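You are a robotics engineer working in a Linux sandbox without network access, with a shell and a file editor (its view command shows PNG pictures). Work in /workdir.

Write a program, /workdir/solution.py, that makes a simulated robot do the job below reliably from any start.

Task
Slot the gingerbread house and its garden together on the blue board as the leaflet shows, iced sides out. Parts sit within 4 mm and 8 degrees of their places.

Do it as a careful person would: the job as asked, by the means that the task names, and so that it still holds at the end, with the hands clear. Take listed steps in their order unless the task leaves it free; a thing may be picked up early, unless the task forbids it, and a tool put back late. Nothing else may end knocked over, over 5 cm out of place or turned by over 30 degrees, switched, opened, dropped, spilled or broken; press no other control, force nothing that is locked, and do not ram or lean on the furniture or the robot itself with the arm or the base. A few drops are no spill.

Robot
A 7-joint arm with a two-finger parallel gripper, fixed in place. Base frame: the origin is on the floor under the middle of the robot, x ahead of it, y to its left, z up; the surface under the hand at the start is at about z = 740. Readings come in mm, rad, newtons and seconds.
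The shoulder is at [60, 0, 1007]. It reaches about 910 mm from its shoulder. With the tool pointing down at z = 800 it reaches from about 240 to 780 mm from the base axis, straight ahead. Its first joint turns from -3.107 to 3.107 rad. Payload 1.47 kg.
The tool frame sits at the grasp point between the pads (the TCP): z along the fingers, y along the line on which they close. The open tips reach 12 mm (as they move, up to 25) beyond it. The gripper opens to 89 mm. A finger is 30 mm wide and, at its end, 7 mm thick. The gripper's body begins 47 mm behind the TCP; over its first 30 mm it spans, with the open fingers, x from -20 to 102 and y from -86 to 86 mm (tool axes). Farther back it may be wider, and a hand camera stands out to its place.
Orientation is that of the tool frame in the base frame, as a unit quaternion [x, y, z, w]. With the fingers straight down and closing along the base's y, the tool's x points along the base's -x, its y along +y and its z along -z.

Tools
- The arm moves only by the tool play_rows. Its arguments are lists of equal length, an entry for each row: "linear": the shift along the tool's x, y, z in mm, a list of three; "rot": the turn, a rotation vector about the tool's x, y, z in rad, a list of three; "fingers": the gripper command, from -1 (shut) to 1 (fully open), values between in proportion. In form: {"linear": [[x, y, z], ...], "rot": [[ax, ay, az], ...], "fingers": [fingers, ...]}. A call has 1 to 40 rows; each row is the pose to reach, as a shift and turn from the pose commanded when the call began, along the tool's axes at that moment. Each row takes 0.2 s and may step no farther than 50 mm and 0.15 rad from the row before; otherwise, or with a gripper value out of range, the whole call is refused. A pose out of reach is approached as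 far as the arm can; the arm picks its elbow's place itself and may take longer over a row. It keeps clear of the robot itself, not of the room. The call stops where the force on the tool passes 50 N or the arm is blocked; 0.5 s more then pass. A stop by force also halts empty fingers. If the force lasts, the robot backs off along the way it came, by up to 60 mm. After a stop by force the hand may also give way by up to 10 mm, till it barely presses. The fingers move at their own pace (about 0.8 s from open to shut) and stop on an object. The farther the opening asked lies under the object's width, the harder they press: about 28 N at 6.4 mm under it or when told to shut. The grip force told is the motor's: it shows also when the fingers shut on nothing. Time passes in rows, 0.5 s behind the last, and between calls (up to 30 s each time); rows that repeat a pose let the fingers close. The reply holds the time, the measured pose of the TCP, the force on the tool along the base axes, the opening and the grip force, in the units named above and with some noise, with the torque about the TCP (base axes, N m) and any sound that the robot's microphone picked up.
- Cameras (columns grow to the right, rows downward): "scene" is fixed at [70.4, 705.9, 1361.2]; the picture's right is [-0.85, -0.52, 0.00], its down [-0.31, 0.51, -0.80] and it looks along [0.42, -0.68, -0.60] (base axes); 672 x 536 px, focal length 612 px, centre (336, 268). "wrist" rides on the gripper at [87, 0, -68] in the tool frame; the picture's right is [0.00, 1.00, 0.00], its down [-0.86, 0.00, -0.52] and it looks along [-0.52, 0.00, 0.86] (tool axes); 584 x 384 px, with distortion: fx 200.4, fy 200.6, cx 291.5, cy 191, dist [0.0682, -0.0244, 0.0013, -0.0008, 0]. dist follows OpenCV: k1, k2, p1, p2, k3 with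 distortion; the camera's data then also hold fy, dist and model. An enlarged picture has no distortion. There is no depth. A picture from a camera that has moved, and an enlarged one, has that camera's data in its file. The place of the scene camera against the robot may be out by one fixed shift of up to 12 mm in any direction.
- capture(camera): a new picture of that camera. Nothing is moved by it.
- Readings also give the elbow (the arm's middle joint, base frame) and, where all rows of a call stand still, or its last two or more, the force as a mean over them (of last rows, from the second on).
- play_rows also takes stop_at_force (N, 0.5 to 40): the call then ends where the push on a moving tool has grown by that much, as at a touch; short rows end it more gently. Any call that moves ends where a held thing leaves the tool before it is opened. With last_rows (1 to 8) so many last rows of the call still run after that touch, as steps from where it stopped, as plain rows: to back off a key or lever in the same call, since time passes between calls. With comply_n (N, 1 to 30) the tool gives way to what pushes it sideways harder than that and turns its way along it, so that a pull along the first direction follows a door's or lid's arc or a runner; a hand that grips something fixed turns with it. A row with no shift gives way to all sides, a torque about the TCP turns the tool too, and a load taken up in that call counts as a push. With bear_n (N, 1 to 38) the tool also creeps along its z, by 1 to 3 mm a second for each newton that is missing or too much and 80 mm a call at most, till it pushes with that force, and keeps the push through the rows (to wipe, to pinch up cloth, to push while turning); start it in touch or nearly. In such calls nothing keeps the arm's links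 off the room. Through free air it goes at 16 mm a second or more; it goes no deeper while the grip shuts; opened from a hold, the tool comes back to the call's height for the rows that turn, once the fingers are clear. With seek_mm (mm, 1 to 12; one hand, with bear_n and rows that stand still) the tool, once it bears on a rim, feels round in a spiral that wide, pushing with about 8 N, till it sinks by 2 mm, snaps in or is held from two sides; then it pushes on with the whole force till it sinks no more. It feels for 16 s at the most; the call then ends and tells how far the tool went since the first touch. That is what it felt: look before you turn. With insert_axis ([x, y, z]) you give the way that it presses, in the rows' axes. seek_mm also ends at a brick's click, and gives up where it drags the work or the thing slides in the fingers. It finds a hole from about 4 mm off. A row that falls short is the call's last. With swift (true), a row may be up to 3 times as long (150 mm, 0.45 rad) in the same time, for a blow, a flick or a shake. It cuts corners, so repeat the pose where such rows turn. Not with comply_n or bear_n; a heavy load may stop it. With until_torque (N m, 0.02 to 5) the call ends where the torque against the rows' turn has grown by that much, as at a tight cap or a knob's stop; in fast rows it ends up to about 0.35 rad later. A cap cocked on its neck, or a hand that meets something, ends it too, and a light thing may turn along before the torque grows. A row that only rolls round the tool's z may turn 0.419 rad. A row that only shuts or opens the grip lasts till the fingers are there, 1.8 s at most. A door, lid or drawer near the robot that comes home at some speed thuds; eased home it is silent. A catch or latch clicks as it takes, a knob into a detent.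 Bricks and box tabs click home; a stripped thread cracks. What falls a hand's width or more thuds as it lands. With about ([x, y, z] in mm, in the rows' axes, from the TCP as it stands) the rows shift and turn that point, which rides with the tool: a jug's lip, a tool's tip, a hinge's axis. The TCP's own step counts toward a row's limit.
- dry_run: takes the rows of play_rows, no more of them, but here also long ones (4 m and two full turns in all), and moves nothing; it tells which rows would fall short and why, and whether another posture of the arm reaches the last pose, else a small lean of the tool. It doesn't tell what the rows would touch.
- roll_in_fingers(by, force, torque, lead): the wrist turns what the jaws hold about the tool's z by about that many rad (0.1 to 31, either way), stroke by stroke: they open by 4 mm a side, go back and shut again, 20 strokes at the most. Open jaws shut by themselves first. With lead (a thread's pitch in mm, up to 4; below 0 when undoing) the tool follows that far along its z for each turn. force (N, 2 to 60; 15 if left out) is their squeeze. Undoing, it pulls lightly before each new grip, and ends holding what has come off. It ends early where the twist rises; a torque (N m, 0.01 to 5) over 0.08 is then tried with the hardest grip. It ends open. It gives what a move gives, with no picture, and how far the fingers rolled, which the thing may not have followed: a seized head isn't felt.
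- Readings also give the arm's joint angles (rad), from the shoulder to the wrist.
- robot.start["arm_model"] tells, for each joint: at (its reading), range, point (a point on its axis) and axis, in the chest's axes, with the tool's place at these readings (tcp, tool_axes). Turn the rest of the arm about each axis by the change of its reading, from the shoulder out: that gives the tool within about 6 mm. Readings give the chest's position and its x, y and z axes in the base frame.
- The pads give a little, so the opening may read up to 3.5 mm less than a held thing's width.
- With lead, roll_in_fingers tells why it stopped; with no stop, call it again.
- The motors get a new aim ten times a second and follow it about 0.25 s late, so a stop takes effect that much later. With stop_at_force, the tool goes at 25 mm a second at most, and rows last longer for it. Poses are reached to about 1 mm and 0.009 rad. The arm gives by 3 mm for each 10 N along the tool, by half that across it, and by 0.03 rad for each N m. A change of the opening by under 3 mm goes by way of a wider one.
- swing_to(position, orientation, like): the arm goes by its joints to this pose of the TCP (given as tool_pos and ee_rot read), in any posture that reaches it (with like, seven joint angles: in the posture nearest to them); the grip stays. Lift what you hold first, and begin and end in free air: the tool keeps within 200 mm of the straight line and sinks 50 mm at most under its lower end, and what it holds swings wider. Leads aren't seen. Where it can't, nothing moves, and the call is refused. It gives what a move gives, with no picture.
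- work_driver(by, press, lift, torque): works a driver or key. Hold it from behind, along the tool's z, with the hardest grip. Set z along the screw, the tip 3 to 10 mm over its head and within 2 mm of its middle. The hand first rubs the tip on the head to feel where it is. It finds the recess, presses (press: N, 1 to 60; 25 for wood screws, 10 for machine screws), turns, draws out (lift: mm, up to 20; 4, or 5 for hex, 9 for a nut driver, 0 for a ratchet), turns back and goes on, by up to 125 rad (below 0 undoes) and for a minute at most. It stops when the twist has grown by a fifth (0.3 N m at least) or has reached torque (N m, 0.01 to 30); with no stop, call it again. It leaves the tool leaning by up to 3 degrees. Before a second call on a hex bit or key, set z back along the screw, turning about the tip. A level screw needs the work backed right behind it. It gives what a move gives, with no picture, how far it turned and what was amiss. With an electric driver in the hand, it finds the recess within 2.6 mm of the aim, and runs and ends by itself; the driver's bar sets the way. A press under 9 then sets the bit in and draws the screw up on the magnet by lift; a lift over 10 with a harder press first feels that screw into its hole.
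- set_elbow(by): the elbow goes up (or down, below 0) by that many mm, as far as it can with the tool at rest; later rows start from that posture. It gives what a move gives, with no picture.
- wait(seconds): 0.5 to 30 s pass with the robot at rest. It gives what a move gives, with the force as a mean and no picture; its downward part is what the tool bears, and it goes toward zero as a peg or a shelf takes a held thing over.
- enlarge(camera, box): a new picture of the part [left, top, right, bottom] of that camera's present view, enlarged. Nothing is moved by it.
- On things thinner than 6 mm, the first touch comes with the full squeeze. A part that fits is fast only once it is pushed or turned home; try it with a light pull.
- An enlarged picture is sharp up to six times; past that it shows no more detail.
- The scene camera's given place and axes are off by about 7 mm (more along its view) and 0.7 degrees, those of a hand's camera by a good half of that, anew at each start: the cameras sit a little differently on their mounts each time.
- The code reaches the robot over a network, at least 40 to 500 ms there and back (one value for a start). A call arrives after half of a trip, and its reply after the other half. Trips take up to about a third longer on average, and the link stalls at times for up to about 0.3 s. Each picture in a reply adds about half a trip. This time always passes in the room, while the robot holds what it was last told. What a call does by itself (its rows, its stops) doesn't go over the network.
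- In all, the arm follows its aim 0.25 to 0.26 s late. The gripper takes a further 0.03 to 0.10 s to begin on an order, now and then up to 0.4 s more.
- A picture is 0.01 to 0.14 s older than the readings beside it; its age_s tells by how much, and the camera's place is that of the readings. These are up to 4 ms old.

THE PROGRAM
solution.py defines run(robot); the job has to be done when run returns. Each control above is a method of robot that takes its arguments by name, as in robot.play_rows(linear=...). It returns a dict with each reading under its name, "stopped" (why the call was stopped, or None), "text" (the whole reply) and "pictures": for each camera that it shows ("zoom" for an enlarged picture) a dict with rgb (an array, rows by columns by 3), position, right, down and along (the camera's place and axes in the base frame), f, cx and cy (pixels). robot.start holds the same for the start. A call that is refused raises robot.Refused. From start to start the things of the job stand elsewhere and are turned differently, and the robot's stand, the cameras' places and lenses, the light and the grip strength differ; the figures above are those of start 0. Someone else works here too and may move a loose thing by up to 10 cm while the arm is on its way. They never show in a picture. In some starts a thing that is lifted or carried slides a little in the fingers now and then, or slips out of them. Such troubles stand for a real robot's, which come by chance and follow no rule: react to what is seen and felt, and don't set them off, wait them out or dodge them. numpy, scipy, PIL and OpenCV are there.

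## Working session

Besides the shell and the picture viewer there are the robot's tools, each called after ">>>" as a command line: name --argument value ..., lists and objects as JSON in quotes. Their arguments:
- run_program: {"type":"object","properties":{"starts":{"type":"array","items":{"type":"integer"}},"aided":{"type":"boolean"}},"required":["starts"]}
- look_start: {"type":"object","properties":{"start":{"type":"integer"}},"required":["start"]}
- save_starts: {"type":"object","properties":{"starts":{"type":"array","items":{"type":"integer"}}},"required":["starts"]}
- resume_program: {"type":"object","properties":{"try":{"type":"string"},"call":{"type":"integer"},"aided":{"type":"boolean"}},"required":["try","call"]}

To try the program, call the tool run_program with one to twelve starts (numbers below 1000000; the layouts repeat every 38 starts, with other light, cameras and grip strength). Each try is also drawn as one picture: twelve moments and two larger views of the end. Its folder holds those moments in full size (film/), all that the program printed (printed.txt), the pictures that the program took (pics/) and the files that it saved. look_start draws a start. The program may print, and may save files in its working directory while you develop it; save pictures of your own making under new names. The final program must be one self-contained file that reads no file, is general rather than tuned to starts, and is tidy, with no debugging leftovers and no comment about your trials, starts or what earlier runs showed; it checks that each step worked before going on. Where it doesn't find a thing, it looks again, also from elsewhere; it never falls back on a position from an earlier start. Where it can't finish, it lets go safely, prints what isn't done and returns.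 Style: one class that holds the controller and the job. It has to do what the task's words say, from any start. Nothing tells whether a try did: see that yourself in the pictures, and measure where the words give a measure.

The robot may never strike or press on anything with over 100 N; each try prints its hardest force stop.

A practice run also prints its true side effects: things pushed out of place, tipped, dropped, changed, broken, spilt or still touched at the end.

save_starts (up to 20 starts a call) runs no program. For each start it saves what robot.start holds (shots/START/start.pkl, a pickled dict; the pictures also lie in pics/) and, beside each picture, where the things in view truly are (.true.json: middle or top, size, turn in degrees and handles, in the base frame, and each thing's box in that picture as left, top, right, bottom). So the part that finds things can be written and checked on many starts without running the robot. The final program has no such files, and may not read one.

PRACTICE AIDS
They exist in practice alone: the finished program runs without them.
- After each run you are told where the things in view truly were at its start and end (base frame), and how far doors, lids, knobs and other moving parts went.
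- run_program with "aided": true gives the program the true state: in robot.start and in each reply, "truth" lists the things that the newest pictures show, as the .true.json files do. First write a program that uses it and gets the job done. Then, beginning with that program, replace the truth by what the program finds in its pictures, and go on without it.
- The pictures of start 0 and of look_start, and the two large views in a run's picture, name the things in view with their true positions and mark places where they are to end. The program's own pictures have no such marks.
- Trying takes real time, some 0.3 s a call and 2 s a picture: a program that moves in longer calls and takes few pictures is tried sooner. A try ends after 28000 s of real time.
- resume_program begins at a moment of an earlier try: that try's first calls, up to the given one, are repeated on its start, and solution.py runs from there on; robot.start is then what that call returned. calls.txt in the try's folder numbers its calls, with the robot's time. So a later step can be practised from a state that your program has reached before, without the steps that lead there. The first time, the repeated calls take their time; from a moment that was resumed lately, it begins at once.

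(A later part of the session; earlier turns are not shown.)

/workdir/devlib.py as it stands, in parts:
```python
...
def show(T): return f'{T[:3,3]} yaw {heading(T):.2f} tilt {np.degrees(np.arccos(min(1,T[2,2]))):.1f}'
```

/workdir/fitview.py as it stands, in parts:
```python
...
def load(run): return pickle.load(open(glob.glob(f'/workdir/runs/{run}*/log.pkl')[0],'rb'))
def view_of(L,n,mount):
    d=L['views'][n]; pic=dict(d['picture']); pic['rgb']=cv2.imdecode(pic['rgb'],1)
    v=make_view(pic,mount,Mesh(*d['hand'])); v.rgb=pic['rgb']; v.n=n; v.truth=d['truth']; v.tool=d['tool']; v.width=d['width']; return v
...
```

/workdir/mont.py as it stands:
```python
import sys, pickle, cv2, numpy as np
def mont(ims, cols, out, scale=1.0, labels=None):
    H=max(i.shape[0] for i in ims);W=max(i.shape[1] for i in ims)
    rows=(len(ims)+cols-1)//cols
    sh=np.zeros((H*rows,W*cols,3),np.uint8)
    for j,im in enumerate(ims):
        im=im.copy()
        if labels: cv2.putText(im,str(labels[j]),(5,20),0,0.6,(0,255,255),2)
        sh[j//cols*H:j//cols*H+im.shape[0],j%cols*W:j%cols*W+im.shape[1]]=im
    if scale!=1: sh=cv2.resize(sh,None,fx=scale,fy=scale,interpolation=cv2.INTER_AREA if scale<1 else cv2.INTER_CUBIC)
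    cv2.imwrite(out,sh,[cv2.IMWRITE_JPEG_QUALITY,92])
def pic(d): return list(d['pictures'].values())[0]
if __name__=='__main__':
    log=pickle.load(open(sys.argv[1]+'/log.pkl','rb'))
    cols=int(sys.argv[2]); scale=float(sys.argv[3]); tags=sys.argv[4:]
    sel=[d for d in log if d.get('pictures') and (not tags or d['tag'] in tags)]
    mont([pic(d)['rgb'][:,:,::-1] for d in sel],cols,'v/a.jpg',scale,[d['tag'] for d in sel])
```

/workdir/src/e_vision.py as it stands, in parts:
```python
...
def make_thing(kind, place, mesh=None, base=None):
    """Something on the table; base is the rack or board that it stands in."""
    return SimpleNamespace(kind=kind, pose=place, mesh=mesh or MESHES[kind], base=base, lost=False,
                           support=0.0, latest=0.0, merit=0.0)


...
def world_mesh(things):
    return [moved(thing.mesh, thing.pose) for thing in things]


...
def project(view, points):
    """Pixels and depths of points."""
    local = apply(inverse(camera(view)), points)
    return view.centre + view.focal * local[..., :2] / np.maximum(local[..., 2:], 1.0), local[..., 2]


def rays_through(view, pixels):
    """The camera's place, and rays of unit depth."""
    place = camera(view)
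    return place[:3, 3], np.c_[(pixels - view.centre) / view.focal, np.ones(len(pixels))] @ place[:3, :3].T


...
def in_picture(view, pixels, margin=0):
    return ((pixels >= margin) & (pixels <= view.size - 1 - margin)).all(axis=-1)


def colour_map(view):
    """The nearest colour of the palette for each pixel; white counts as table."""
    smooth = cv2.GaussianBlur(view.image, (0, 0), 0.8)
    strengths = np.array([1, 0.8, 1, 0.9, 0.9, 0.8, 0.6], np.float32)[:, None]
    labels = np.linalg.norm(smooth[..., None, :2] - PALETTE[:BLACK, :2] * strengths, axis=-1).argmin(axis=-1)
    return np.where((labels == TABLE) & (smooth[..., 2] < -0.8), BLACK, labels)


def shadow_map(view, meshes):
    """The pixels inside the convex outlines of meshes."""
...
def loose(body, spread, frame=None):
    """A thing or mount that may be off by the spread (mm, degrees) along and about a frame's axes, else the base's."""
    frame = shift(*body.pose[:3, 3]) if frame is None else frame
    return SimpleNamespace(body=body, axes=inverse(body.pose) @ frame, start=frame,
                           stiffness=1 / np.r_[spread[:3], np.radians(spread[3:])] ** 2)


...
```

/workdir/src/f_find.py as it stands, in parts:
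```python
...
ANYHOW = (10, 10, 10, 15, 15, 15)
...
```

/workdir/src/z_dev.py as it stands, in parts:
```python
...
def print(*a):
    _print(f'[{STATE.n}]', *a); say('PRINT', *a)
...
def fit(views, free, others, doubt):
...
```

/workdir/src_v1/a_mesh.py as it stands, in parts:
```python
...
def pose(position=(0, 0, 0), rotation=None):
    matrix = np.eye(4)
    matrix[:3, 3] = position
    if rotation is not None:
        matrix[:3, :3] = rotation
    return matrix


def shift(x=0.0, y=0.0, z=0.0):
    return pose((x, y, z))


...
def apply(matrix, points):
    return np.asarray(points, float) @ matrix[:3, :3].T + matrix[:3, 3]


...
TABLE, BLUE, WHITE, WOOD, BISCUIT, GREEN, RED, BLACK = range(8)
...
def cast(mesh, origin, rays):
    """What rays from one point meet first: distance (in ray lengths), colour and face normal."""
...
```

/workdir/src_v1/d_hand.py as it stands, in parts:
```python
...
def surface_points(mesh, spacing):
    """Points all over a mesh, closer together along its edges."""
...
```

```bash
cd /workdir; sed -n 331,660p src/h_job.py; cat src/z_dev.py src/trace.txt
```

```text
            raise RuntimeError(f"the {thing.kind} isn't where it was")

    # ------------------------------------------------------------ knowing where things are

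    def locate(self, views, thing):
        """Looks for a thing on the table, and moves it there with what stands in it. Tells whether it was found."""
        riders = self.riders(thing)
        known = without(self.things, [thing, *riders])
        found = (find_lollipop(views, known, self.table) if thing.kind == "lollipop"
                 else find_solid(views, grouped(thing, riders), known, self.table))
        if found is None:
            return False
        before, thing.pose, thing.base = thing.pose, found, None
        self.carry_along(thing, before)
        self.ground += apply(thing.pose, thing.mesh.edges[:, 0])[:, :2].tolist()
        return True

    def find(self, views, kind):
        """Adds one more thing of a kind, if it shows in the views."""
        thing = make_thing(kind, np.eye(4))
        known, self.things = self.things, [*self.things, thing, *rack_parts(thing)]
        if not self.locate(views, thing):
            self.things = known
        return self.things is not known

    def find_all(self, views, kinds):
        """Finds things of these kinds, with more rounds of views as long as some are missing. Returns those."""
        for more in SURVEYS:
            if kinds:
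                seen = views if views and more is SURVEYS[0] else list(self.survey(*more))
                kinds = [kind for kind in kinds if not self.find(seen, kind)]
        return kinds

    def calibrate(self, views, side_views):
        """Finds where the cameras really sit, from views of the board from several sides."""
        corners = apply(self.board.pose, box_corners(np.array([[(-110, -80, 0), (110, 80, 0)]])))
        outward = np.degrees(np.arctan2(*self.board.pose[1::-1, 3]))
        for bearing, slope in ((-90, 0.6), (0, 0.6), (90, 0.6), (180, 0.05)):
            views = views + [self.look(corners, apply(turn("z", outward + bearing), (slope, 0, 1)), 300)]
        bases = [thing for thing in self.things if not is_part(thing)]
        wholes = [grouped(base, self.riders(base)) for base in bases]
        for whole in wholes:
            whole.pose = shift(*whole.pose[:3, 3]) @ turn("z", heading(whole.pose))
        free = [loose(self.mount, (4, 4, 8, 0.6, 0.6, 0.6))] + [loose(whole, (20, 20, 20, 0.1, 0.1, 3)) for whole in wholes]
        fit(views, free, [thing for thing in self.things if thing.kind == "leaflet"], 16)
        if wholes[0].support < 0.6:
            raise RuntimeError("the board didn't show as it should")
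        self.table = wholes[0].pose[2, 3] - 12
        for base, whole in zip(bases, wholes):
            whole.pose[2, 3] = self.table + (12 if base is self.board else 10)
            before, base.pose = base.pose, whole.pose
            self.carry_along(base, before)
        for chosen, doubt in ((wholes[:1], 40), (wholes, 8)):
            free = [loose(self.tripod, (10, 10, 12, 0.7, 0.7, 0.7))] + [loose(whole, [0.01] * 6) for whole in chosen]
            fit(side_views, free, wholes, doubt)
        self.tripod.trusted = wholes[0].support > 0.7

    def get_bearings(self):
        views, side_views = [], []
        self.things, self.tripod.trusted = [], True
        for view in self.survey(*SURVEYS[0]):
            views.append(view)
            side_views += self.side_views()
        self.things += filter(None, [find_leaflet(views, self.table)])
        missing = self.find_all(views, ["board", "wall rack", "garden rack"])
        if missing:
            raise RuntimeError(f"the {' and the '.join(missing)} can't be found")
        self.board = next(thing for thing in self.things if thing.kind == "board")
        self.calibrate(views, side_views)
        self.find_all(views, ["roof", "roof", "lollipop", "lollipop"])

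    def examine(self, thing):
        """Measures a thing from close by; one that was lost may be farther off. Returns the views."""
        points = extent(thing, 35 if thing.base or thing.lost else 15)
        if not is_part(thing):
            views = [self.look(points, UP, 300)]
            whole = grouped(thing, self.riders(thing))
            fit(views, [loose(whole, (10, 10, 0.3, 0.05, 0.05, 5))], without(self.things, [thing, *self.riders(thing)]), 12)
            before, thing.pose, thing.latest = thing.pose, whole.pose, whole.latest
            self.carry_along(thing, before)
            return views
        if thing.kind == "lollipop":
            across = unit(np.cross(thing.pose[:3, 2], UP) + 1e-3)
            directions = [UP - 0.45 * across, UP + 0.45 * across]
        else:
            face = thing.pose[:3, 1] * np.sign(thing.pose[:2, 1] @ (self.model.points[1, :2] - thing.pose[:2, 3]))
            directions = [UP + (thing.kind != "roof" and abs(face[2]) < 0.5) * face]
        views = [self.look(points, toward) for toward in directions]
        spread = ANYHOW if thing.kind == "lollipop" else LET_GO if thing.lost or thing.base is self.board else STANDING
        self.measure(views, thing.base, [loose(thing, spread)], 6)
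        return views

    def track_down(self, thing):
        """Finds a lost thing again: where it was, else anywhere on the table."""
        for more in [None, *SURVEYS]:
            if more is None or self.locate(list(self.survey(*more)), thing):
                self.examine(thing)
                if thing.latest > 0.65:
                    thing.lost = False
                    return
        raise RuntimeError(f"the {thing.kind} can't be found")

    def inspect(self, thing):
        """Measures a part that is to be taken, and checks which side is iced. Returns the views."""
        views = self.examine(thing)
        if thing.base:
            thing.base.lost = thing.latest < 0.6
        self.expect(thing, 0.6)
        if HANDLING[thing.kind].symmetry == 360:
            share, area = icing_share(views[0], thing, self.things)
            if area > 300 and (share > 0.012) != (thing.pose[:3, 1] @ (camera(views[0]) - thing.pose)[:3, 3] < 0):
                thing.pose = thing.pose @ turn("z", 180)
        return views

    # ------------------------------------------------------------ handling

    def pick(self, thing, views, plan):
        self.swing(plan.pick.top, plan.pick.joints)
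        self.set_fingers(plan.grasp.opening)
        self.come_down(plan.pick.hover)
        views = views + [self.picture(extent(thing, 15))]
        self.measure(views, None, [loose(thing, STANDING)], 3)
        if thing.base:
            thing.base.lost = thing.latest < 0.45
        self.expect(thing, 0.45)
        grasp = grasps(thing)[plan.index]
        contact = self.tool @ inverse(views[-1].tool) @ grasp.tool
        hover, close = shift(*grasp.lift) @ contact, shift(*grasp.lift / 10) @ contact
        self.follow([hover, close, contact], (10, 5, 2), stop_at_force=5)
        if gap_between(self.aim, contact)[0] > 2.5:
            self.withdraw(shift(*grasp.lift) @ self.aim)
            raise RuntimeError(f"the fingers met something on the way to the {thing.kind}")
        self.set_fingers(grasp.width - GENTLE if thing.kind == "door" else 0.0)
        if self.reply["gripper_force"] < 3 or not grasp.width / 2 < self.reply["grip_width"] < grasp.width + 3:
            self.set_fingers(grasp.opening)
            self.withdraw(hover)
            raise RuntimeError(f"the fingers didn't shut on the {thing.kind}")
        self.source = SimpleNamespace(base=thing.base, goal=grasp.tool @ grasp.grip, put=plan.pick, grasp=grasp,
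                                      width=self.reply["grip_width"])
        self.held, self.grip, self.target, thing.base = thing, grasp.grip, plan, None
        self.withdraw(hover)

    def let_go(self, base, place, opening, *way_out):
        self.held.pose, self.held.base = place, base
        self.held = self.grip = None
        self.set_fingers(opening)
        self.withdraw(*way_out)

    def lay_down(self, plan):
        """Lowers the held part at a plan's goal until it touches, and lets it go."""
        contact = plan.goal @ inverse(self.grip)
        self.swing(plan.put.top, plan.put.joints)
        self.come_down(shift(z=40) @ contact)
        self.follow([shift(z=15) @ contact, contact], (5, 2), stop_at_force=3)
        self.let_go(None, plan.goal, plan.grasp.opening, shift(z=25) @ self.aim)

    def mates(self, kind):
        """The placed parts that a kind of part slots into, with their places."""
        return [(thing, STEPS[step][1]) for step, thing in self.placed.items() if thing.kind == HANDLING[kind].mate]

    def line_up(self, base, seat):
        """Measures the held part, which may have slid, against a seat in the board or a rack.

        Returns the part's goal and the pose to command for it.
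        """
        thing, mates = self.held, self.mates(self.held.kind) if base is self.board else []
        thing.pose = self.tool @ self.grip
        points = np.r_[extent(thing, 8), extent(make_thing(thing.kind, base.pose @ seat), 45)]
        view = self.picture(points)
        views = self.side_views(points) + [view]
        thing.pose = view.tool @ self.grip
        downward = unit(view.tool[2, 1] * view.tool[:3, 1] - UP)
        slid = (self.grip - self.source.grasp.grip)[:3, 3] @ view.tool[:3, :3].T @ downward
        slide_fit(views, thing, self.things, downward, np.arange(-2 * round(slid / 2) - 2, 36 - slid, 2))
        spread = (1, 0.3, 1, 1, 1, 1) if thing.kind in ("roof", "lollipop") else (1, 0.3, 1, 0.3, 1, 0.3)
        self.measure(views, base, [loose(thing, spread, view.tool)] + [loose(mate, SEATED) for mate, _ in mates], 5)
        self.grip = inverse(view.tool) @ thing.pose
        self.expect(base, 0.65 if base is self.board else 0.4)
        if thing.latest < 0.3:
            raise RuntimeError(f"the {thing.kind} doesn't show in the fingers as it should")
        goal = base.pose @ seat
        drifts = [mate_drift(mate, base.pose @ place, goal) for mate, place in mates]
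        if thing.kind != "door" and drifts:
            goal = shift(*np.mean(drifts, axis=0)) @ goal
        return goal, self.tool @ inverse(view.tool) @ goal @ inverse(self.grip)

    def slot_in(self, plan):
        """Takes the held part to a plan's goal in the board or a rack, and lets it go once it is in."""
        thing, handling, base = self.held, HANDLING[self.held.kind], plan.base
        seat = inverse(base.pose) @ plan.goal
        self.swing(plan.put.top, plan.put.joints)
        goal, contact = self.line_up(base, seat)
        self.come_down(shift(*entry_offsets(thing.kind, goal)[-1]) @ contact)
        for _ in range(4):
            goal, contact = self.line_up(base, seat)
            axis = goal[:3, 2]
            entry, hover = (shift(*offset) @ contact for offset in entry_offsets(thing.kind, goal))
            slid = max(0, axis @ (contact[:3, 3] - (goal @ inverse(self.source.grasp.grip))[:3, 3]))
            way = [hover, entry] + [shift(*axis * depth) @ contact for depth in (handling.entry - 5, 5, -1 - slid)]
            self.follow(way, (5, 3, 2, 5, 1.5), stop_at_force=handling.push)
            way_out = [stop for stop in (entry, hover) if (stop - self.tool)[:3, 3] @ axis > 0]
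            if (self.tool - contact)[:3, 3] @ axis > handling.home:
                contact = self.line_up(base, seat)[1]
            if (self.tool - contact)[:3, 3] @ axis <= handling.home:
                return self.let_go(base, goal, min(handling.opening, plan.grasp.opening), *way_out)
            self.glide(way_out, 8)
        raise RuntimeError(f"the {thing.kind} wouldn't go in")

    def put_back(self):
        """Returns the held part to where it was taken from."""
        self.withdraw()
        if self.source.base and self.source.base is not self.board:
            try:
                return self.slot_in(self.source)
            except RuntimeError as trouble:
                print("Putting it back:", trouble)
                self.withdraw()
        if self.held:
            self.held.lost = True
            self.lay_down(self.source)

    # ------------------------------------------------------------ the steps

    def fetch(self, step):
        """Picks up a part for a step, by way of another spot on the table if need be. Returns the plan for it."""
        kind, place = STEPS[step]
        if sum(thing.kind == kind for thing in self.things) < sum(each == kind for each, _ in STEPS[:step + 1]):
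            self.find_all([], [kind])
        spare = [thing for thing in without(self.things, self.placed.values()) if thing.kind == kind]
        for thing in [thing for thing in spare if thing.base is self.board] or spare:
            views = self.inspect(thing)
            plan = self.plan_step(thing, place)
            stopover = plan is None and kind in ("roof", "lollipop") and self.plan_stopover(thing, place)
            if stopover:
                self.pick(thing, views, stopover)
                self.lay_down(stopover)
                views = self.inspect(thing)
                plan = self.plan_step(thing, place)
            if plan:
                self.pick(thing, views, plan)
                return plan
        raise RuntimeError(f"no {kind} can be reached")

    def sits(self, step, thing):
        """Looks whether a part sits in the place of a step; when in doubt, from a second side too."""
        views = []
        for aside in (0, 1):
            place = self.board.pose @ STEPS[step][1]
            outward = {"roof": 0.3 * place[:3, 2], "lollipop": -self.board.pose[:3, 1]}.get(thing.kind, -place[:3, 1])
            points = np.r_[extent(make_thing(thing.kind, place), 10), extent(self.board, 0)]
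            view = self.look(points, UP + 0.8 * outward + 0.5 * aside * unit(np.cross(outward, UP)), 280)
            views += self.side_views(points) + [view]
            thing.pose = turned_like(thing.kind, place, thing.pose)
            slide_fit(views, thing, self.things, place[:3, 2], np.arange(0, HANDLING[thing.kind].entry + 4, 3))
            mates = [loose(mate, SEATED) for mate, _ in self.mates(thing.kind)]
            self.measure(views, self.board, [loose(thing, LET_GO)] + mates, 5)
            self.expect(self.board, 0.65)
            distance, angle = misfit(thing, self.board.pose @ STEPS[step][1])
            if thing.support > 0.55 and distance < 3.5 + aside / 2 and angle < 7 + aside:
                return True
        thing.lost = thing.support < 0.55
        return False

    def do_step(self, step):
        kind = STEPS[step][0]
        for thing in without(self.riders(self.board), self.placed.values()):
            if thing.kind == kind and self.sits(step, thing):
                break
        else:
            plan, thing = self.fetch(step), self.held
            self.slot_in(plan)
            if not self.sits(step, thing):
                raise RuntimeError(f"the {kind} doesn't sit in its place")
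        self.placed[step] = thing

    def review(self):
        """Looks at the whole from two sides, and takes the parts that no longer sit off the list of placed ones."""
        points = np.r_[extent(self.board, 0), shift(z=140) [:3, 3] + extent(self.board, -40)]
        views = [self.look(points, UP + 0.7 * side * self.board.pose[:3, :2].sum(axis=1), 300) for side in (1, -1)]
        self.measure(views, self.board, [loose(thing, LET_GO) for thing in self.placed.values()], 4)
        self.expect(self.board, 0.65)
        doubtful = [step for step, thing in self.placed.items()
                    if thing.support < 0.55 or misfit(thing, self.board.pose @ STEPS[step][1])[0] > 3.5]
        for step in doubtful:
            if not self.sits(step, self.placed[step]):
                del self.placed[step]

    def clear_hand(self):
        if self.held:
            self.put_back()
        self.withdraw()

    def persist(self, name, action, *arguments):
        """Does something; as long as it goes wrong, sets things right and tries again. Tells whether it worked."""
        for _ in range(TRIES):
            try:
                self.clear_hand()
                for thing in self.things:
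                    if thing.lost:
                        self.track_down(thing)
                action(*arguments)
                return True
            except (RuntimeError, self.robot.Refused) as trouble:
                print(f"{name}: {trouble}")
        return False

    def missing(self):
        return [step for step in range(len(STEPS)) if step not in self.placed]

    def build(self):
        going = self.persist("Looking round", self.get_bearings)
        for _ in range(3):
            if going and self.missing():
                going = (all(self.persist(f"Part {step + 1}", self.do_step, step) for step in self.missing())
                         and self.persist("Looking it over", self.review))
        if self.missing():
            for thing in self.things:
                thing.lost = False
            self.persist("Letting go", self.clear_hand)
            print("Not in place:", ", ".join(STEPS[step][0] for step in self.missing()))
        else:
            print("The house and its garden stand.")


def run(robot):
    HouseBuilder(robot).build()


# ================================================================ dev only
import pickle, time, traceback, functools
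np.set_printoptions(precision=2, suppress=True, linewidth=200)
LOG = dict(calls=[], fits=[])
NAMES = {'house board': 'board', 'gingerbread side wall': 'wall', 'gingerbread gable': 'gable', 'gingerbread roof panel': 'roof',
         'striped lollipop': 'lollipop', 'chimney ridge': 'ridge', 'biscuit door': 'door', 'gingerbread fence': 'fence',
         'short tree half': 'short tree', 'tall tree half': 'tall tree'}
STATE = SimpleNamespace(time=0.0, n=0, truth=None, rgb=None, builder=None, depth=0)
TRACE = None
_print = print
def say(*a):
    _print(f'[{STATE.n:3d} {STATE.time:5.0f}s]' + ' ' * STATE.depth, *a, flush=True, file=TRACE)
def print(*a):
    _print(f'[{STATE.n}]', *a); say('PRINT', *a)
class Spy:
    def __init__(self, robot):
        self.r, self.start, self.Refused = robot, robot.start, robot.Refused
    def __getattr__(self, name):
        def call(**kw):
            try:
                reply = getattr(self.r, name)(**kw)
            except self.Refused as e:
                say('    REFUSED', name, e, kw if name == 'swing_to' else '', STATE.builder.joints); raise
            STATE.n += 1; STATE.time = reply.get('time', STATE.time)
            if reply.get('truth'): STATE.truth = reply['truth']
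            LOG['calls'].append(dict(n=STATE.n, name=name, kw=kw, reply={k: v for k, v in reply.items() if k != 'pictures'}))
            if reply.get('stopped'): say('   ', name, 'STOPPED:', reply['stopped'], '|', reply['tool_pos'], reply['ft_force'], reply['grip_width'])
            for line in reply['text'].split('\n'):
                if any(w in line.lower() for w in ('sound', 'heard', 'thud', 'click', 'microphone', 'slid', 'slip')): say('    TEXT', line[:200])
            return reply
        return call
def truth_gap(t):
    if not hasattr(t, 'kind'): return ''
    if not STATE.truth or not is_part(t): return f'at {t.pose[:3, 3].round()}'
    c = apply(t.pose, (t.mesh.edges.min(axis=(0, 1)) + t.mesh.edges.max(axis=(0, 1))) / 2)
    T = [np.array(x['centre']) - c for x in STATE.truth if NAMES.get(x['name']) == t.kind]
    return f'truth-fit {min(T, key=np.linalg.norm).round(1)}' if T else ''
def six(T):
    s = as_six(T); return f'{s[:3]} {np.degrees(s[3:])}'
_make_view = make_view
def make_view(picture, mount, hand):
    v = _make_view(picture, mount, hand)
    v.n = STATE.n
    LOG.setdefault('views', {})[v.n] = dict(picture={k: (cv2.imencode('.png', x)[1] if k == 'rgb' else x) for k, x in picture.items()},
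                                          width=STATE.builder.reply['grip_width'], tool=STATE.builder.tool, truth=STATE.truth, hand=tuple(hand), scene=mount is STATE.builder.tripod)
    return v
_fit = fit
def fit(views, free, others, doubt):
    before = [p.body.pose.copy() for p in free]
    _fit(views, free, others, doubt)
    if sys._getframe(1).f_code.co_name in ('find_solid', 'fit_lollipop', 'slide_fit'): return
    LOG['fits'].append(dict(n=STATE.n, views=[v.n for v in views], mount=views[-1].mount.pose.copy(), mounts=[v.mount.pose.copy() for v in views],
        free=[(getattr(p.body, 'kind', 'mount'), b, p.body.pose.copy()) for p, b in zip(free, before)],
        others=[(t.kind, t.pose.copy()) for t in others if t.kind != 'leaflet' and all(t is not p.body for p in free)]))
    for p, b in zip(free, before):
        t = p.body
        say('    fit', getattr(t, 'kind', 'mount'), 'moved', six(inverse(b) @ t.pose), 'sup %.2f/%.2f' % (getattr(t, 'support', 0), getattr(t, 'latest', 0)), truth_gap(t))
import sys
def traced(name, after=None):
    f = getattr(HouseBuilder, name)
    @functools.wraps(f)
    def g(self, *a, **k):
        label = ' '.join(str(getattr(x, 'kind', x)) for x in a if hasattr(x, 'kind') or isinstance(x, (int, str)))
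        say(name, label); STATE.depth += 1
        try:
            out = f(self, *a, **k)
        except Exception as e:
            say('!!', name, repr(e)); raise
        finally:
            STATE.depth -= 1
        if after: after(self, out, *a)
        return out
    setattr(HouseBuilder, name, g)
exec(open('/workdir/src/trace.txt').read())
def run(robot):
    global TRACE
    t0 = time.process_time(); TRACE = open('trace.txt', 'w')
    try:
        builder = HouseBuilder.__new__(HouseBuilder); STATE.builder = builder
        builder.__init__(Spy(robot))
        builder.build()
    except Exception:
        traceback.print_exc(file=sys.stdout)
    say('cpu', time.process_time() - t0)
    pickle.dump(LOG, open('log.pkl', 'wb'))
for name in ('get_bearings', 'calibrate', 'do_step', 'inspect', 'examine', 'track_down', 'pick', 'lay_down', 'slot_in', 'line_up', 'let_go', 'plan_stopover', 'put_back', 'review'): traced(name)
traced('locate', lambda s, out, views, t: say('  found', out and (t.pose[:3, 3], round(heading(t.pose), 1))))
traced('plan_step', lambda s, p, *a: say('  plan', p and (round(float(p.cost), 1), 'lean', int(lean(p.pick.hover)), int(lean(p.put.hover)))))
traced('sits', lambda s, out, step, thing: say('  misfit', out, np.round(misfit(thing, s.board.pose @ STEPS[step][1]), 2)))
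_follow = HouseBuilder.follow
def follow(self, poses, step=30.0, **options):
    ok = _follow(self, poses, step, **options)
    if options or len(poses) == 2 and np.allclose(poses[0], poses[1]) and self.opening < 30:
        say('    follow', options, ok, 'err', (self.tool - poses[-1])[:3, 3], 'F', self.reply['ft_force'], 'w', self.reply['grip_width'], self.reply['gripper_force'])
    return ok
HouseBuilder.follow = follow
_slide_fit = slide_fit
def slide_fit(views, thing, others, direction, distances):
    before = thing.pose
    _slide_fit(views, thing, others, direction, distances)
    say('    slide %.1f' % ((thing.pose - before)[:3, 3] @ direction), truth_gap(thing))
```

```bash
cd /workdir; cat fitview.py devlib.py; cat t5.py; ls runs | tail -12; grep -n "slipped" -A28 runs/024_start1/trace.txt | cut -c1-170 | head -50
```

```text
# usage: fitview.py run n [n...]  draws the fitted outlines on the views of the fits at calls n
import sys; from devlib import *
def load(run): return pickle.load(open(glob.glob(f'/workdir/runs/{run}*/log.pkl')[0],'rb'))
def view_of(L,n,mount):
    d=L['views'][n]; pic=dict(d['picture']); pic['rgb']=cv2.imdecode(pic['rgb'],1)
    v=make_view(pic,mount,Mesh(*d['hand'])); v.rgb=pic['rgb']; v.n=n; v.truth=d['truth']; v.tool=d['tool']; v.width=d['width']; return v
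if __name__=='__main__':
    L=load(sys.argv[1]); ims=[]; labs=[]; s=float(sys.argv[2])
    for a in sys.argv[3:]:
        n=int(a.rstrip('r')); F=[f for f in L['fits'] if n in f['views']][:1+(n<25)]
        if a.endswith('r') or not F:
            v=view_of(L,n,SimpleNamespace(pose=np.eye(4))); ims.append(cv2.resize(v.rgb[:,:,::-1],None,fx=s,fy=s,interpolation=cv2.INTER_CUBIC)); labs.append(a); continue
        f=F[-1]; v=view_of(L,n,SimpleNamespace(pose=f['mounts'][f['views'].index(n)] if 'mounts' in f else f['mount']))
        ims.append(draw(v,[make_thing(k,p) for k,_,p in f['free'] if k!='mount'],s,[make_thing(k,p) for k,p in f['others']])); labs.append(a)
    mont(ims,min(len(ims),2 if s>1.1 else 3),'v/a.jpg',1,labs)
import glob, pickle, time, sys
exec(''.join(open(f).read() for f in sorted(glob.glob('/workdir/src/[a-f]_*.py'))))
from mont import mont
np.set_printoptions(precision=2, suppress=True, linewidth=200)
CAM = pose([86.6, 0, -68.4], np.array([[0, 1, 0], [-0.8553, 0, -0.518], [-0.518, 0, 0.8553]]).T)
def load_views(run, mount):
    out = {}; log = pickle.load(open(f'/workdir/runs/{run}/log.pkl', 'rb'))
    for d in log:
        if 'zoom' in d['pictures']:
            v = make_view(d['pictures']['zoom'], mount, moved(hand_mesh(d['width'] or 89), pose(d['p'], d['R']))); v.rgb = d['pictures']['zoom']['rgb']; v.truth = d.get('truth'); out[d['tag']] = v
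    return out
def draw(v, things, s=2, others=()):
    im = cv2.resize(v.rgb[:, :, ::-1], None, fx=s, fy=s, interpolation=cv2.INTER_CUBIC)
    scene = join(world_mesh(list(things) + list(others)) + [v.hand])
    for t in things:
        l = outline(v, moved(t.mesh, t.pose), scene)
        for p, c in zip(l.pixels, l.change):
            cv2.circle(im, tuple(((p + .5) * s - .5).round().astype(int)), 1, (0, 255, 255) if c.any() else (255, 0, 255), -1)
    return im
def show(T): return f'{T[:3,3]} yaw {heading(T):.2f} tilt {np.degrees(np.arccos(min(1,T[2,2]))):.1f}'
import glob, pickle, time, sys, json
exec(''.join(open(f).read() for f in sorted(glob.glob('/workdir/src/[a-h]_*.py'))))
np.set_printoptions(precision=1, suppress=True, linewidth=200)
NAMES={'house board':'board','gingerbread side wall':'wall','gingerbread gable':'gable','gingerbread roof panel':'roof','striped lollipop':'lollipop','chimney ridge':'ridge','biscuit door':'door','gingerbread fence':'fence','short tree half':'short tree','tall tree half':'tall tree'}
def layout(s):
    T={}
    for f in glob.glob(f'shots/{s}/pics/*.true.json'):
        d=json.load(open(f)); d=d if isinstance(d,list) else d.get('things',d)
        for x in d: T[(x['name'],tuple(x['centre']))]=x
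    things=[]
    for x in T.values():
        k=NAMES.get(x['name']); c=x['centre']; R=turn('z',x['yaw'])
        if x['name']=='biscuit rack': k='wall rack' if x['size'][2]<24 else 'garden rack'
        if k is None: continue
        if k=='lollipop': P=shift(*c)@R@turn('x',x['tilt'])@shift(z=22.5)
        else: P=shift(c[0],c[1],{'board':752,'roof':740}.get(k,750))@R
        things.append(make_thing(k,P))
    for rk in SLOTS:
        if not any(t.kind==rk for t in things):
            for kind,x,y,_ in SLOTS[rk][::-1]:
                c=[t for t in things if t.kind==kind]
                if len(c)==sum(q[0]==kind for q in SLOTS[rk]):
                    t=max(c,key=lambda t:t.pose[:3,3]@t.pose[:3,1]); things.append(make_thing(rk,t.pose@shift(-x,-y))); break
    racks=[t for t in things if t.kind in SLOTS]
    things=[t for t in things if t.kind in ('board','roof','lollipop',*SLOTS)]+[p for r in racks for p in rack_parts(r)]
    return things
if __name__=='__main__':
  for s in map(int,sys.argv[1:]):
    start=pickle.load(open(f'shots/{s}/start.pkl','rb'))
    B=HouseBuilder(SimpleNamespace(start=start)); B.things=layout(s); B.board=[t for t in B.things if t.kind=='board'][0]
    B.ground=[p for t in B.things for p in apply(t.pose,t.mesh.edges[:,0])[:,:2].tolist()]
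    out=[]; done=[]; t0=time.time()
    for kind,place in STEPS:
        c=[t for t in B.things if t.kind==kind and not any(t is d for d in done)]
        if not c: out.append(kind[:4]+':?'); continue
        P=B.board.pose@place; th=c[0]
        t1=time.time(); p=B.plan_step(th,place); tag=''
        if not p and kind in('roof','lollipop'):
            p=B.plan_stopover(th,place); tag='STOP%s'%(p.goal[:2,3].round() if p else '')
        if kind in ('lollipop','gable') or not p: out.append(kind[:4]+tag+(':%.1f(%d,%d)'%(p.cost,lean(p.pick.hover),lean(p.put.hover)) if p else ':NONE%s%s'%(th.pose[:3,3].round(),th.pose[:3,2]))+'%.0fs'%(time.time()-t1))
        th.pose=P; done.append(th)
    print(s,B.board.pose[:2,3],round(heading(B.board.pose)),' '.join(out),'%.0fs'%(time.time()-t0),flush=True)
022_start2
023_start1
023_start3
023_start4
023_start5
023_start6
023_start7
024_start1
024_start3
024_start4
024_start5
024_start6
218:[171   308s]   !! slot_in RuntimeError('the ridge slipped out of the fingers')
219:[171   308s]  !! do_step RuntimeError('the ridge slipped out of the fingers')
220:[171   308s] PRINT Part 6: the ridge slipped out of the fingers
221-[171   308s] track_down ridge
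222-[171   308s]  examine ridge
223-[175   316s]       fit board moved [ 0.71  0.17 -0.11] [ 0. -0.  0.] sup 0.84/0.84 at [529.   7. 753.]
224-[175   316s]       fit ridge moved [-0.97 -0.75  0.1 ] [ 0.09 -1.5   0.67] sup 0.13/0.13 truth-fit [ -0.1  -7.6 -73.2]
225-[184   327s]  locate ridge
226-[184   327s]    found False
227-[196   341s]  locate ridge
228-[196   341s]    found False
229-[205   353s]  locate ridge
230-[205   353s]    found False
231-[205   353s]  !! track_down RuntimeError("the ridge can't be found")
232-[205   353s] PRINT Part 6: the ridge can't be found
233-[205   353s] track_down ridge
234-[205   353s]  examine ridge
235-[208   358s]       fit board moved [ 0.08 -0.16 -0.05] [-0.    0.   -0.01] sup 0.82/0.82 at [529.   7. 753.]
236-[208   358s]       fit ridge moved [-5.06  1.14 -0.48] [-0.38  0.83  2.04] sup 0.23/0.23 truth-fit [  4.3  -9.6 -72.6]
237-[217   369s]  locate ridge
238-[217   369s]    found False
239-[229   383s]  locate ridge
240-[229   383s]    found False
241-[232   387s]      REFUSED swing_to it found no way there; nothing moved {'position': [276.071367115372, -207.09908432077617, 1031.6613321087275], 'like': [-0.75159493
242-[233   392s]      REFUSED swing_to it found no way there; nothing moved {'position': [296.7240746228074, -181.89904689684113, 1040.5182534844898], 'like': [-0.6441898
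243-[245   406s]  locate ridge
244-[245   406s]    found False
245-[245   406s]  !! track_down RuntimeError("the ridge can't be found")
246-[245   406s] PRINT Part 6: the ridge can't be found
247-[245   406s] track_down ridge
248-[245   406s]  examine ridge
```

```bash
cd /workdir; cp -r src src_v2; grep -h "STOPPED" runs/02[34]*/trace.txt | cut -c14-120 | sed 's/|.*//' | sed 's/^ *//' | sort | uniq -c; grep -B6 -A3 "a move was stopped" runs/024_start6/trace.txt | cut -c1-150 | head -24; grep -h "fit lollipop" runs/024_start[456]/trace.txt | cut -c14-110 | head -14; python - <<'E'
from fitview import *
L=load('024_start1'); print([(n,cv2.imdecode(d['picture']['rgb'],1).shape,round(d['picture']['f'])) for n,d in L['views'].items() if n>160][:14])
E
```

```text
      1 play_rows STOPPED: stopped in row 10: the held thing left the tool; the commanded pose is now the mea
      1 play_rows STOPPED: stopped in row 11: the force on the tool changed by as much as was asked; the comm
      1 play_rows STOPPED: stopped in row 12: the force on the tool changed by as much as was asked; the comm
      3 play_rows STOPPED: stopped in row 14: the force on the tool changed by as much as was asked; the comm
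      4 play_rows STOPPED: stopped in row 15: the force on the tool changed by as much as was asked; the comm
      2 play_rows STOPPED: stopped in row 18: the force on the tool changed by as much as was asked; the comm
      1 play_rows STOPPED: stopped in row 19: the force on the tool changed by as much as was asked; the comm
      1 play_rows STOPPED: stopped in row 2: the held thing left the tool; the commanded pose is now the measur
      1 play_rows STOPPED: stopped in row 30: the force on the tool changed by as much as was asked; the comm
      1 play_rows STOPPED: stopped in row 31: the force on the tool changed by as much as was asked; the comm
      2 play_rows STOPPED: stopped in row 7: the force on the tool changed by as much as was asked; the comma
      4 play_rows STOPPED: stopped in row 8: the force on the tool changed by as much as was asked; the comma
      2 play_rows STOPPED: stopped in row 9: the force on the tool changed by as much as was asked; the comma
      1 play_rows STOPPED: stopped in row 9: the held thing left the tool; the commanded pose is now the meas
      2 swing_to STOPPED: the held thing left the tool; the commanded pose is now the measured one 
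       fit lollipop moved [ 0.23 -0.4  -0.4 ] [-1.24 -1.57  1.82] sup 0.95/0.95 truth-fit [ 0.1  
      fit lollipop moved [0.01 0.45 0.18] [-0.62 -0.01  1.93] sup 0.86/0.69 truth-fit [ 0.1  0.1 
       fit lollipop moved [-0.54  0.01 -0.23] [ 0.46  0.48 -0.02] sup 0.82/0.83 truth-fit [-1.   
       fit lollipop moved [0.41 0.14 0.08] [-0.24  0.34  0.26] sup 0.84/0.95 truth-fit [-0.2 -0. 
      fit lollipop moved [-0.16 -0.38  1.11] [ 2.2  -1.18  0.16] sup 0.94/0.94 truth-fit [-0.1 -0
       fit lollipop moved [-0.01 -0.07 -0.08] [-1.45  0.54  0.83] sup 0.96/0.95 truth-fit [-0.7  
      fit lollipop moved [-0.06  0.17  0.12] [-0.21  0.03  2.93] sup 0.93/0.89 truth-fit [-0.6  0
       fit lollipop moved [-0.07  0.15 -0.02] [-0.07 -0.17  0.34] sup 0.79/0.83 truth-fit [-0.3  
       fit lollipop moved [ 0.04 -0.35 -0.09] [-0.02  0.76 -0.57] sup 0.77/0.91 truth-fit [-0.3  
      fit lollipop moved [-0.15  0.29  1.04] [-2.04 -1.16  0.71] sup 0.85/0.85 truth-fit [ 0.4 -0
      fit lollipop moved [-0.13 -0.43 -0.03] [-3.19  0.97  0.27] sup 0.85/0.91 truth-fit [-1.5  0
     fit lollipop moved [-0.62  0.79  0.23] [-0.52  0.73  0.18] sup 0.88/0.88 truth-fit [ 0.2 -2.
     fit lollipop moved [ 0.08 -0.05 -0.87] [ 2.92 -0.44 -0.19] sup 0.89/0.88 truth-fit [-0.7  0.
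       fit lollipop moved [0.92 0.27 1.86] [-7.78 -1.59  6.42] sup 0.74/0.76 truth-fit [ 0.1 -0.9
[(162, (385, 584, 3), 603), (167, (385, 584, 3), 351), (175, (385, 584, 3), 488), (178, (385, 584, 3), 190), (181, (385, 584, 3), 190), (184, (385, 584, 3), 190), (187, (385, 584, 3), 190), (190, (385, 584, 3), 190), (193, (385, 584, 3), 190), (196, (385, 584, 3), 190), (199, (385, 584, 3), 190), (202, (385, 584, 3), 190), (205, (385, 584, 3), 190), (208, (385, 584, 3), 491)]
```

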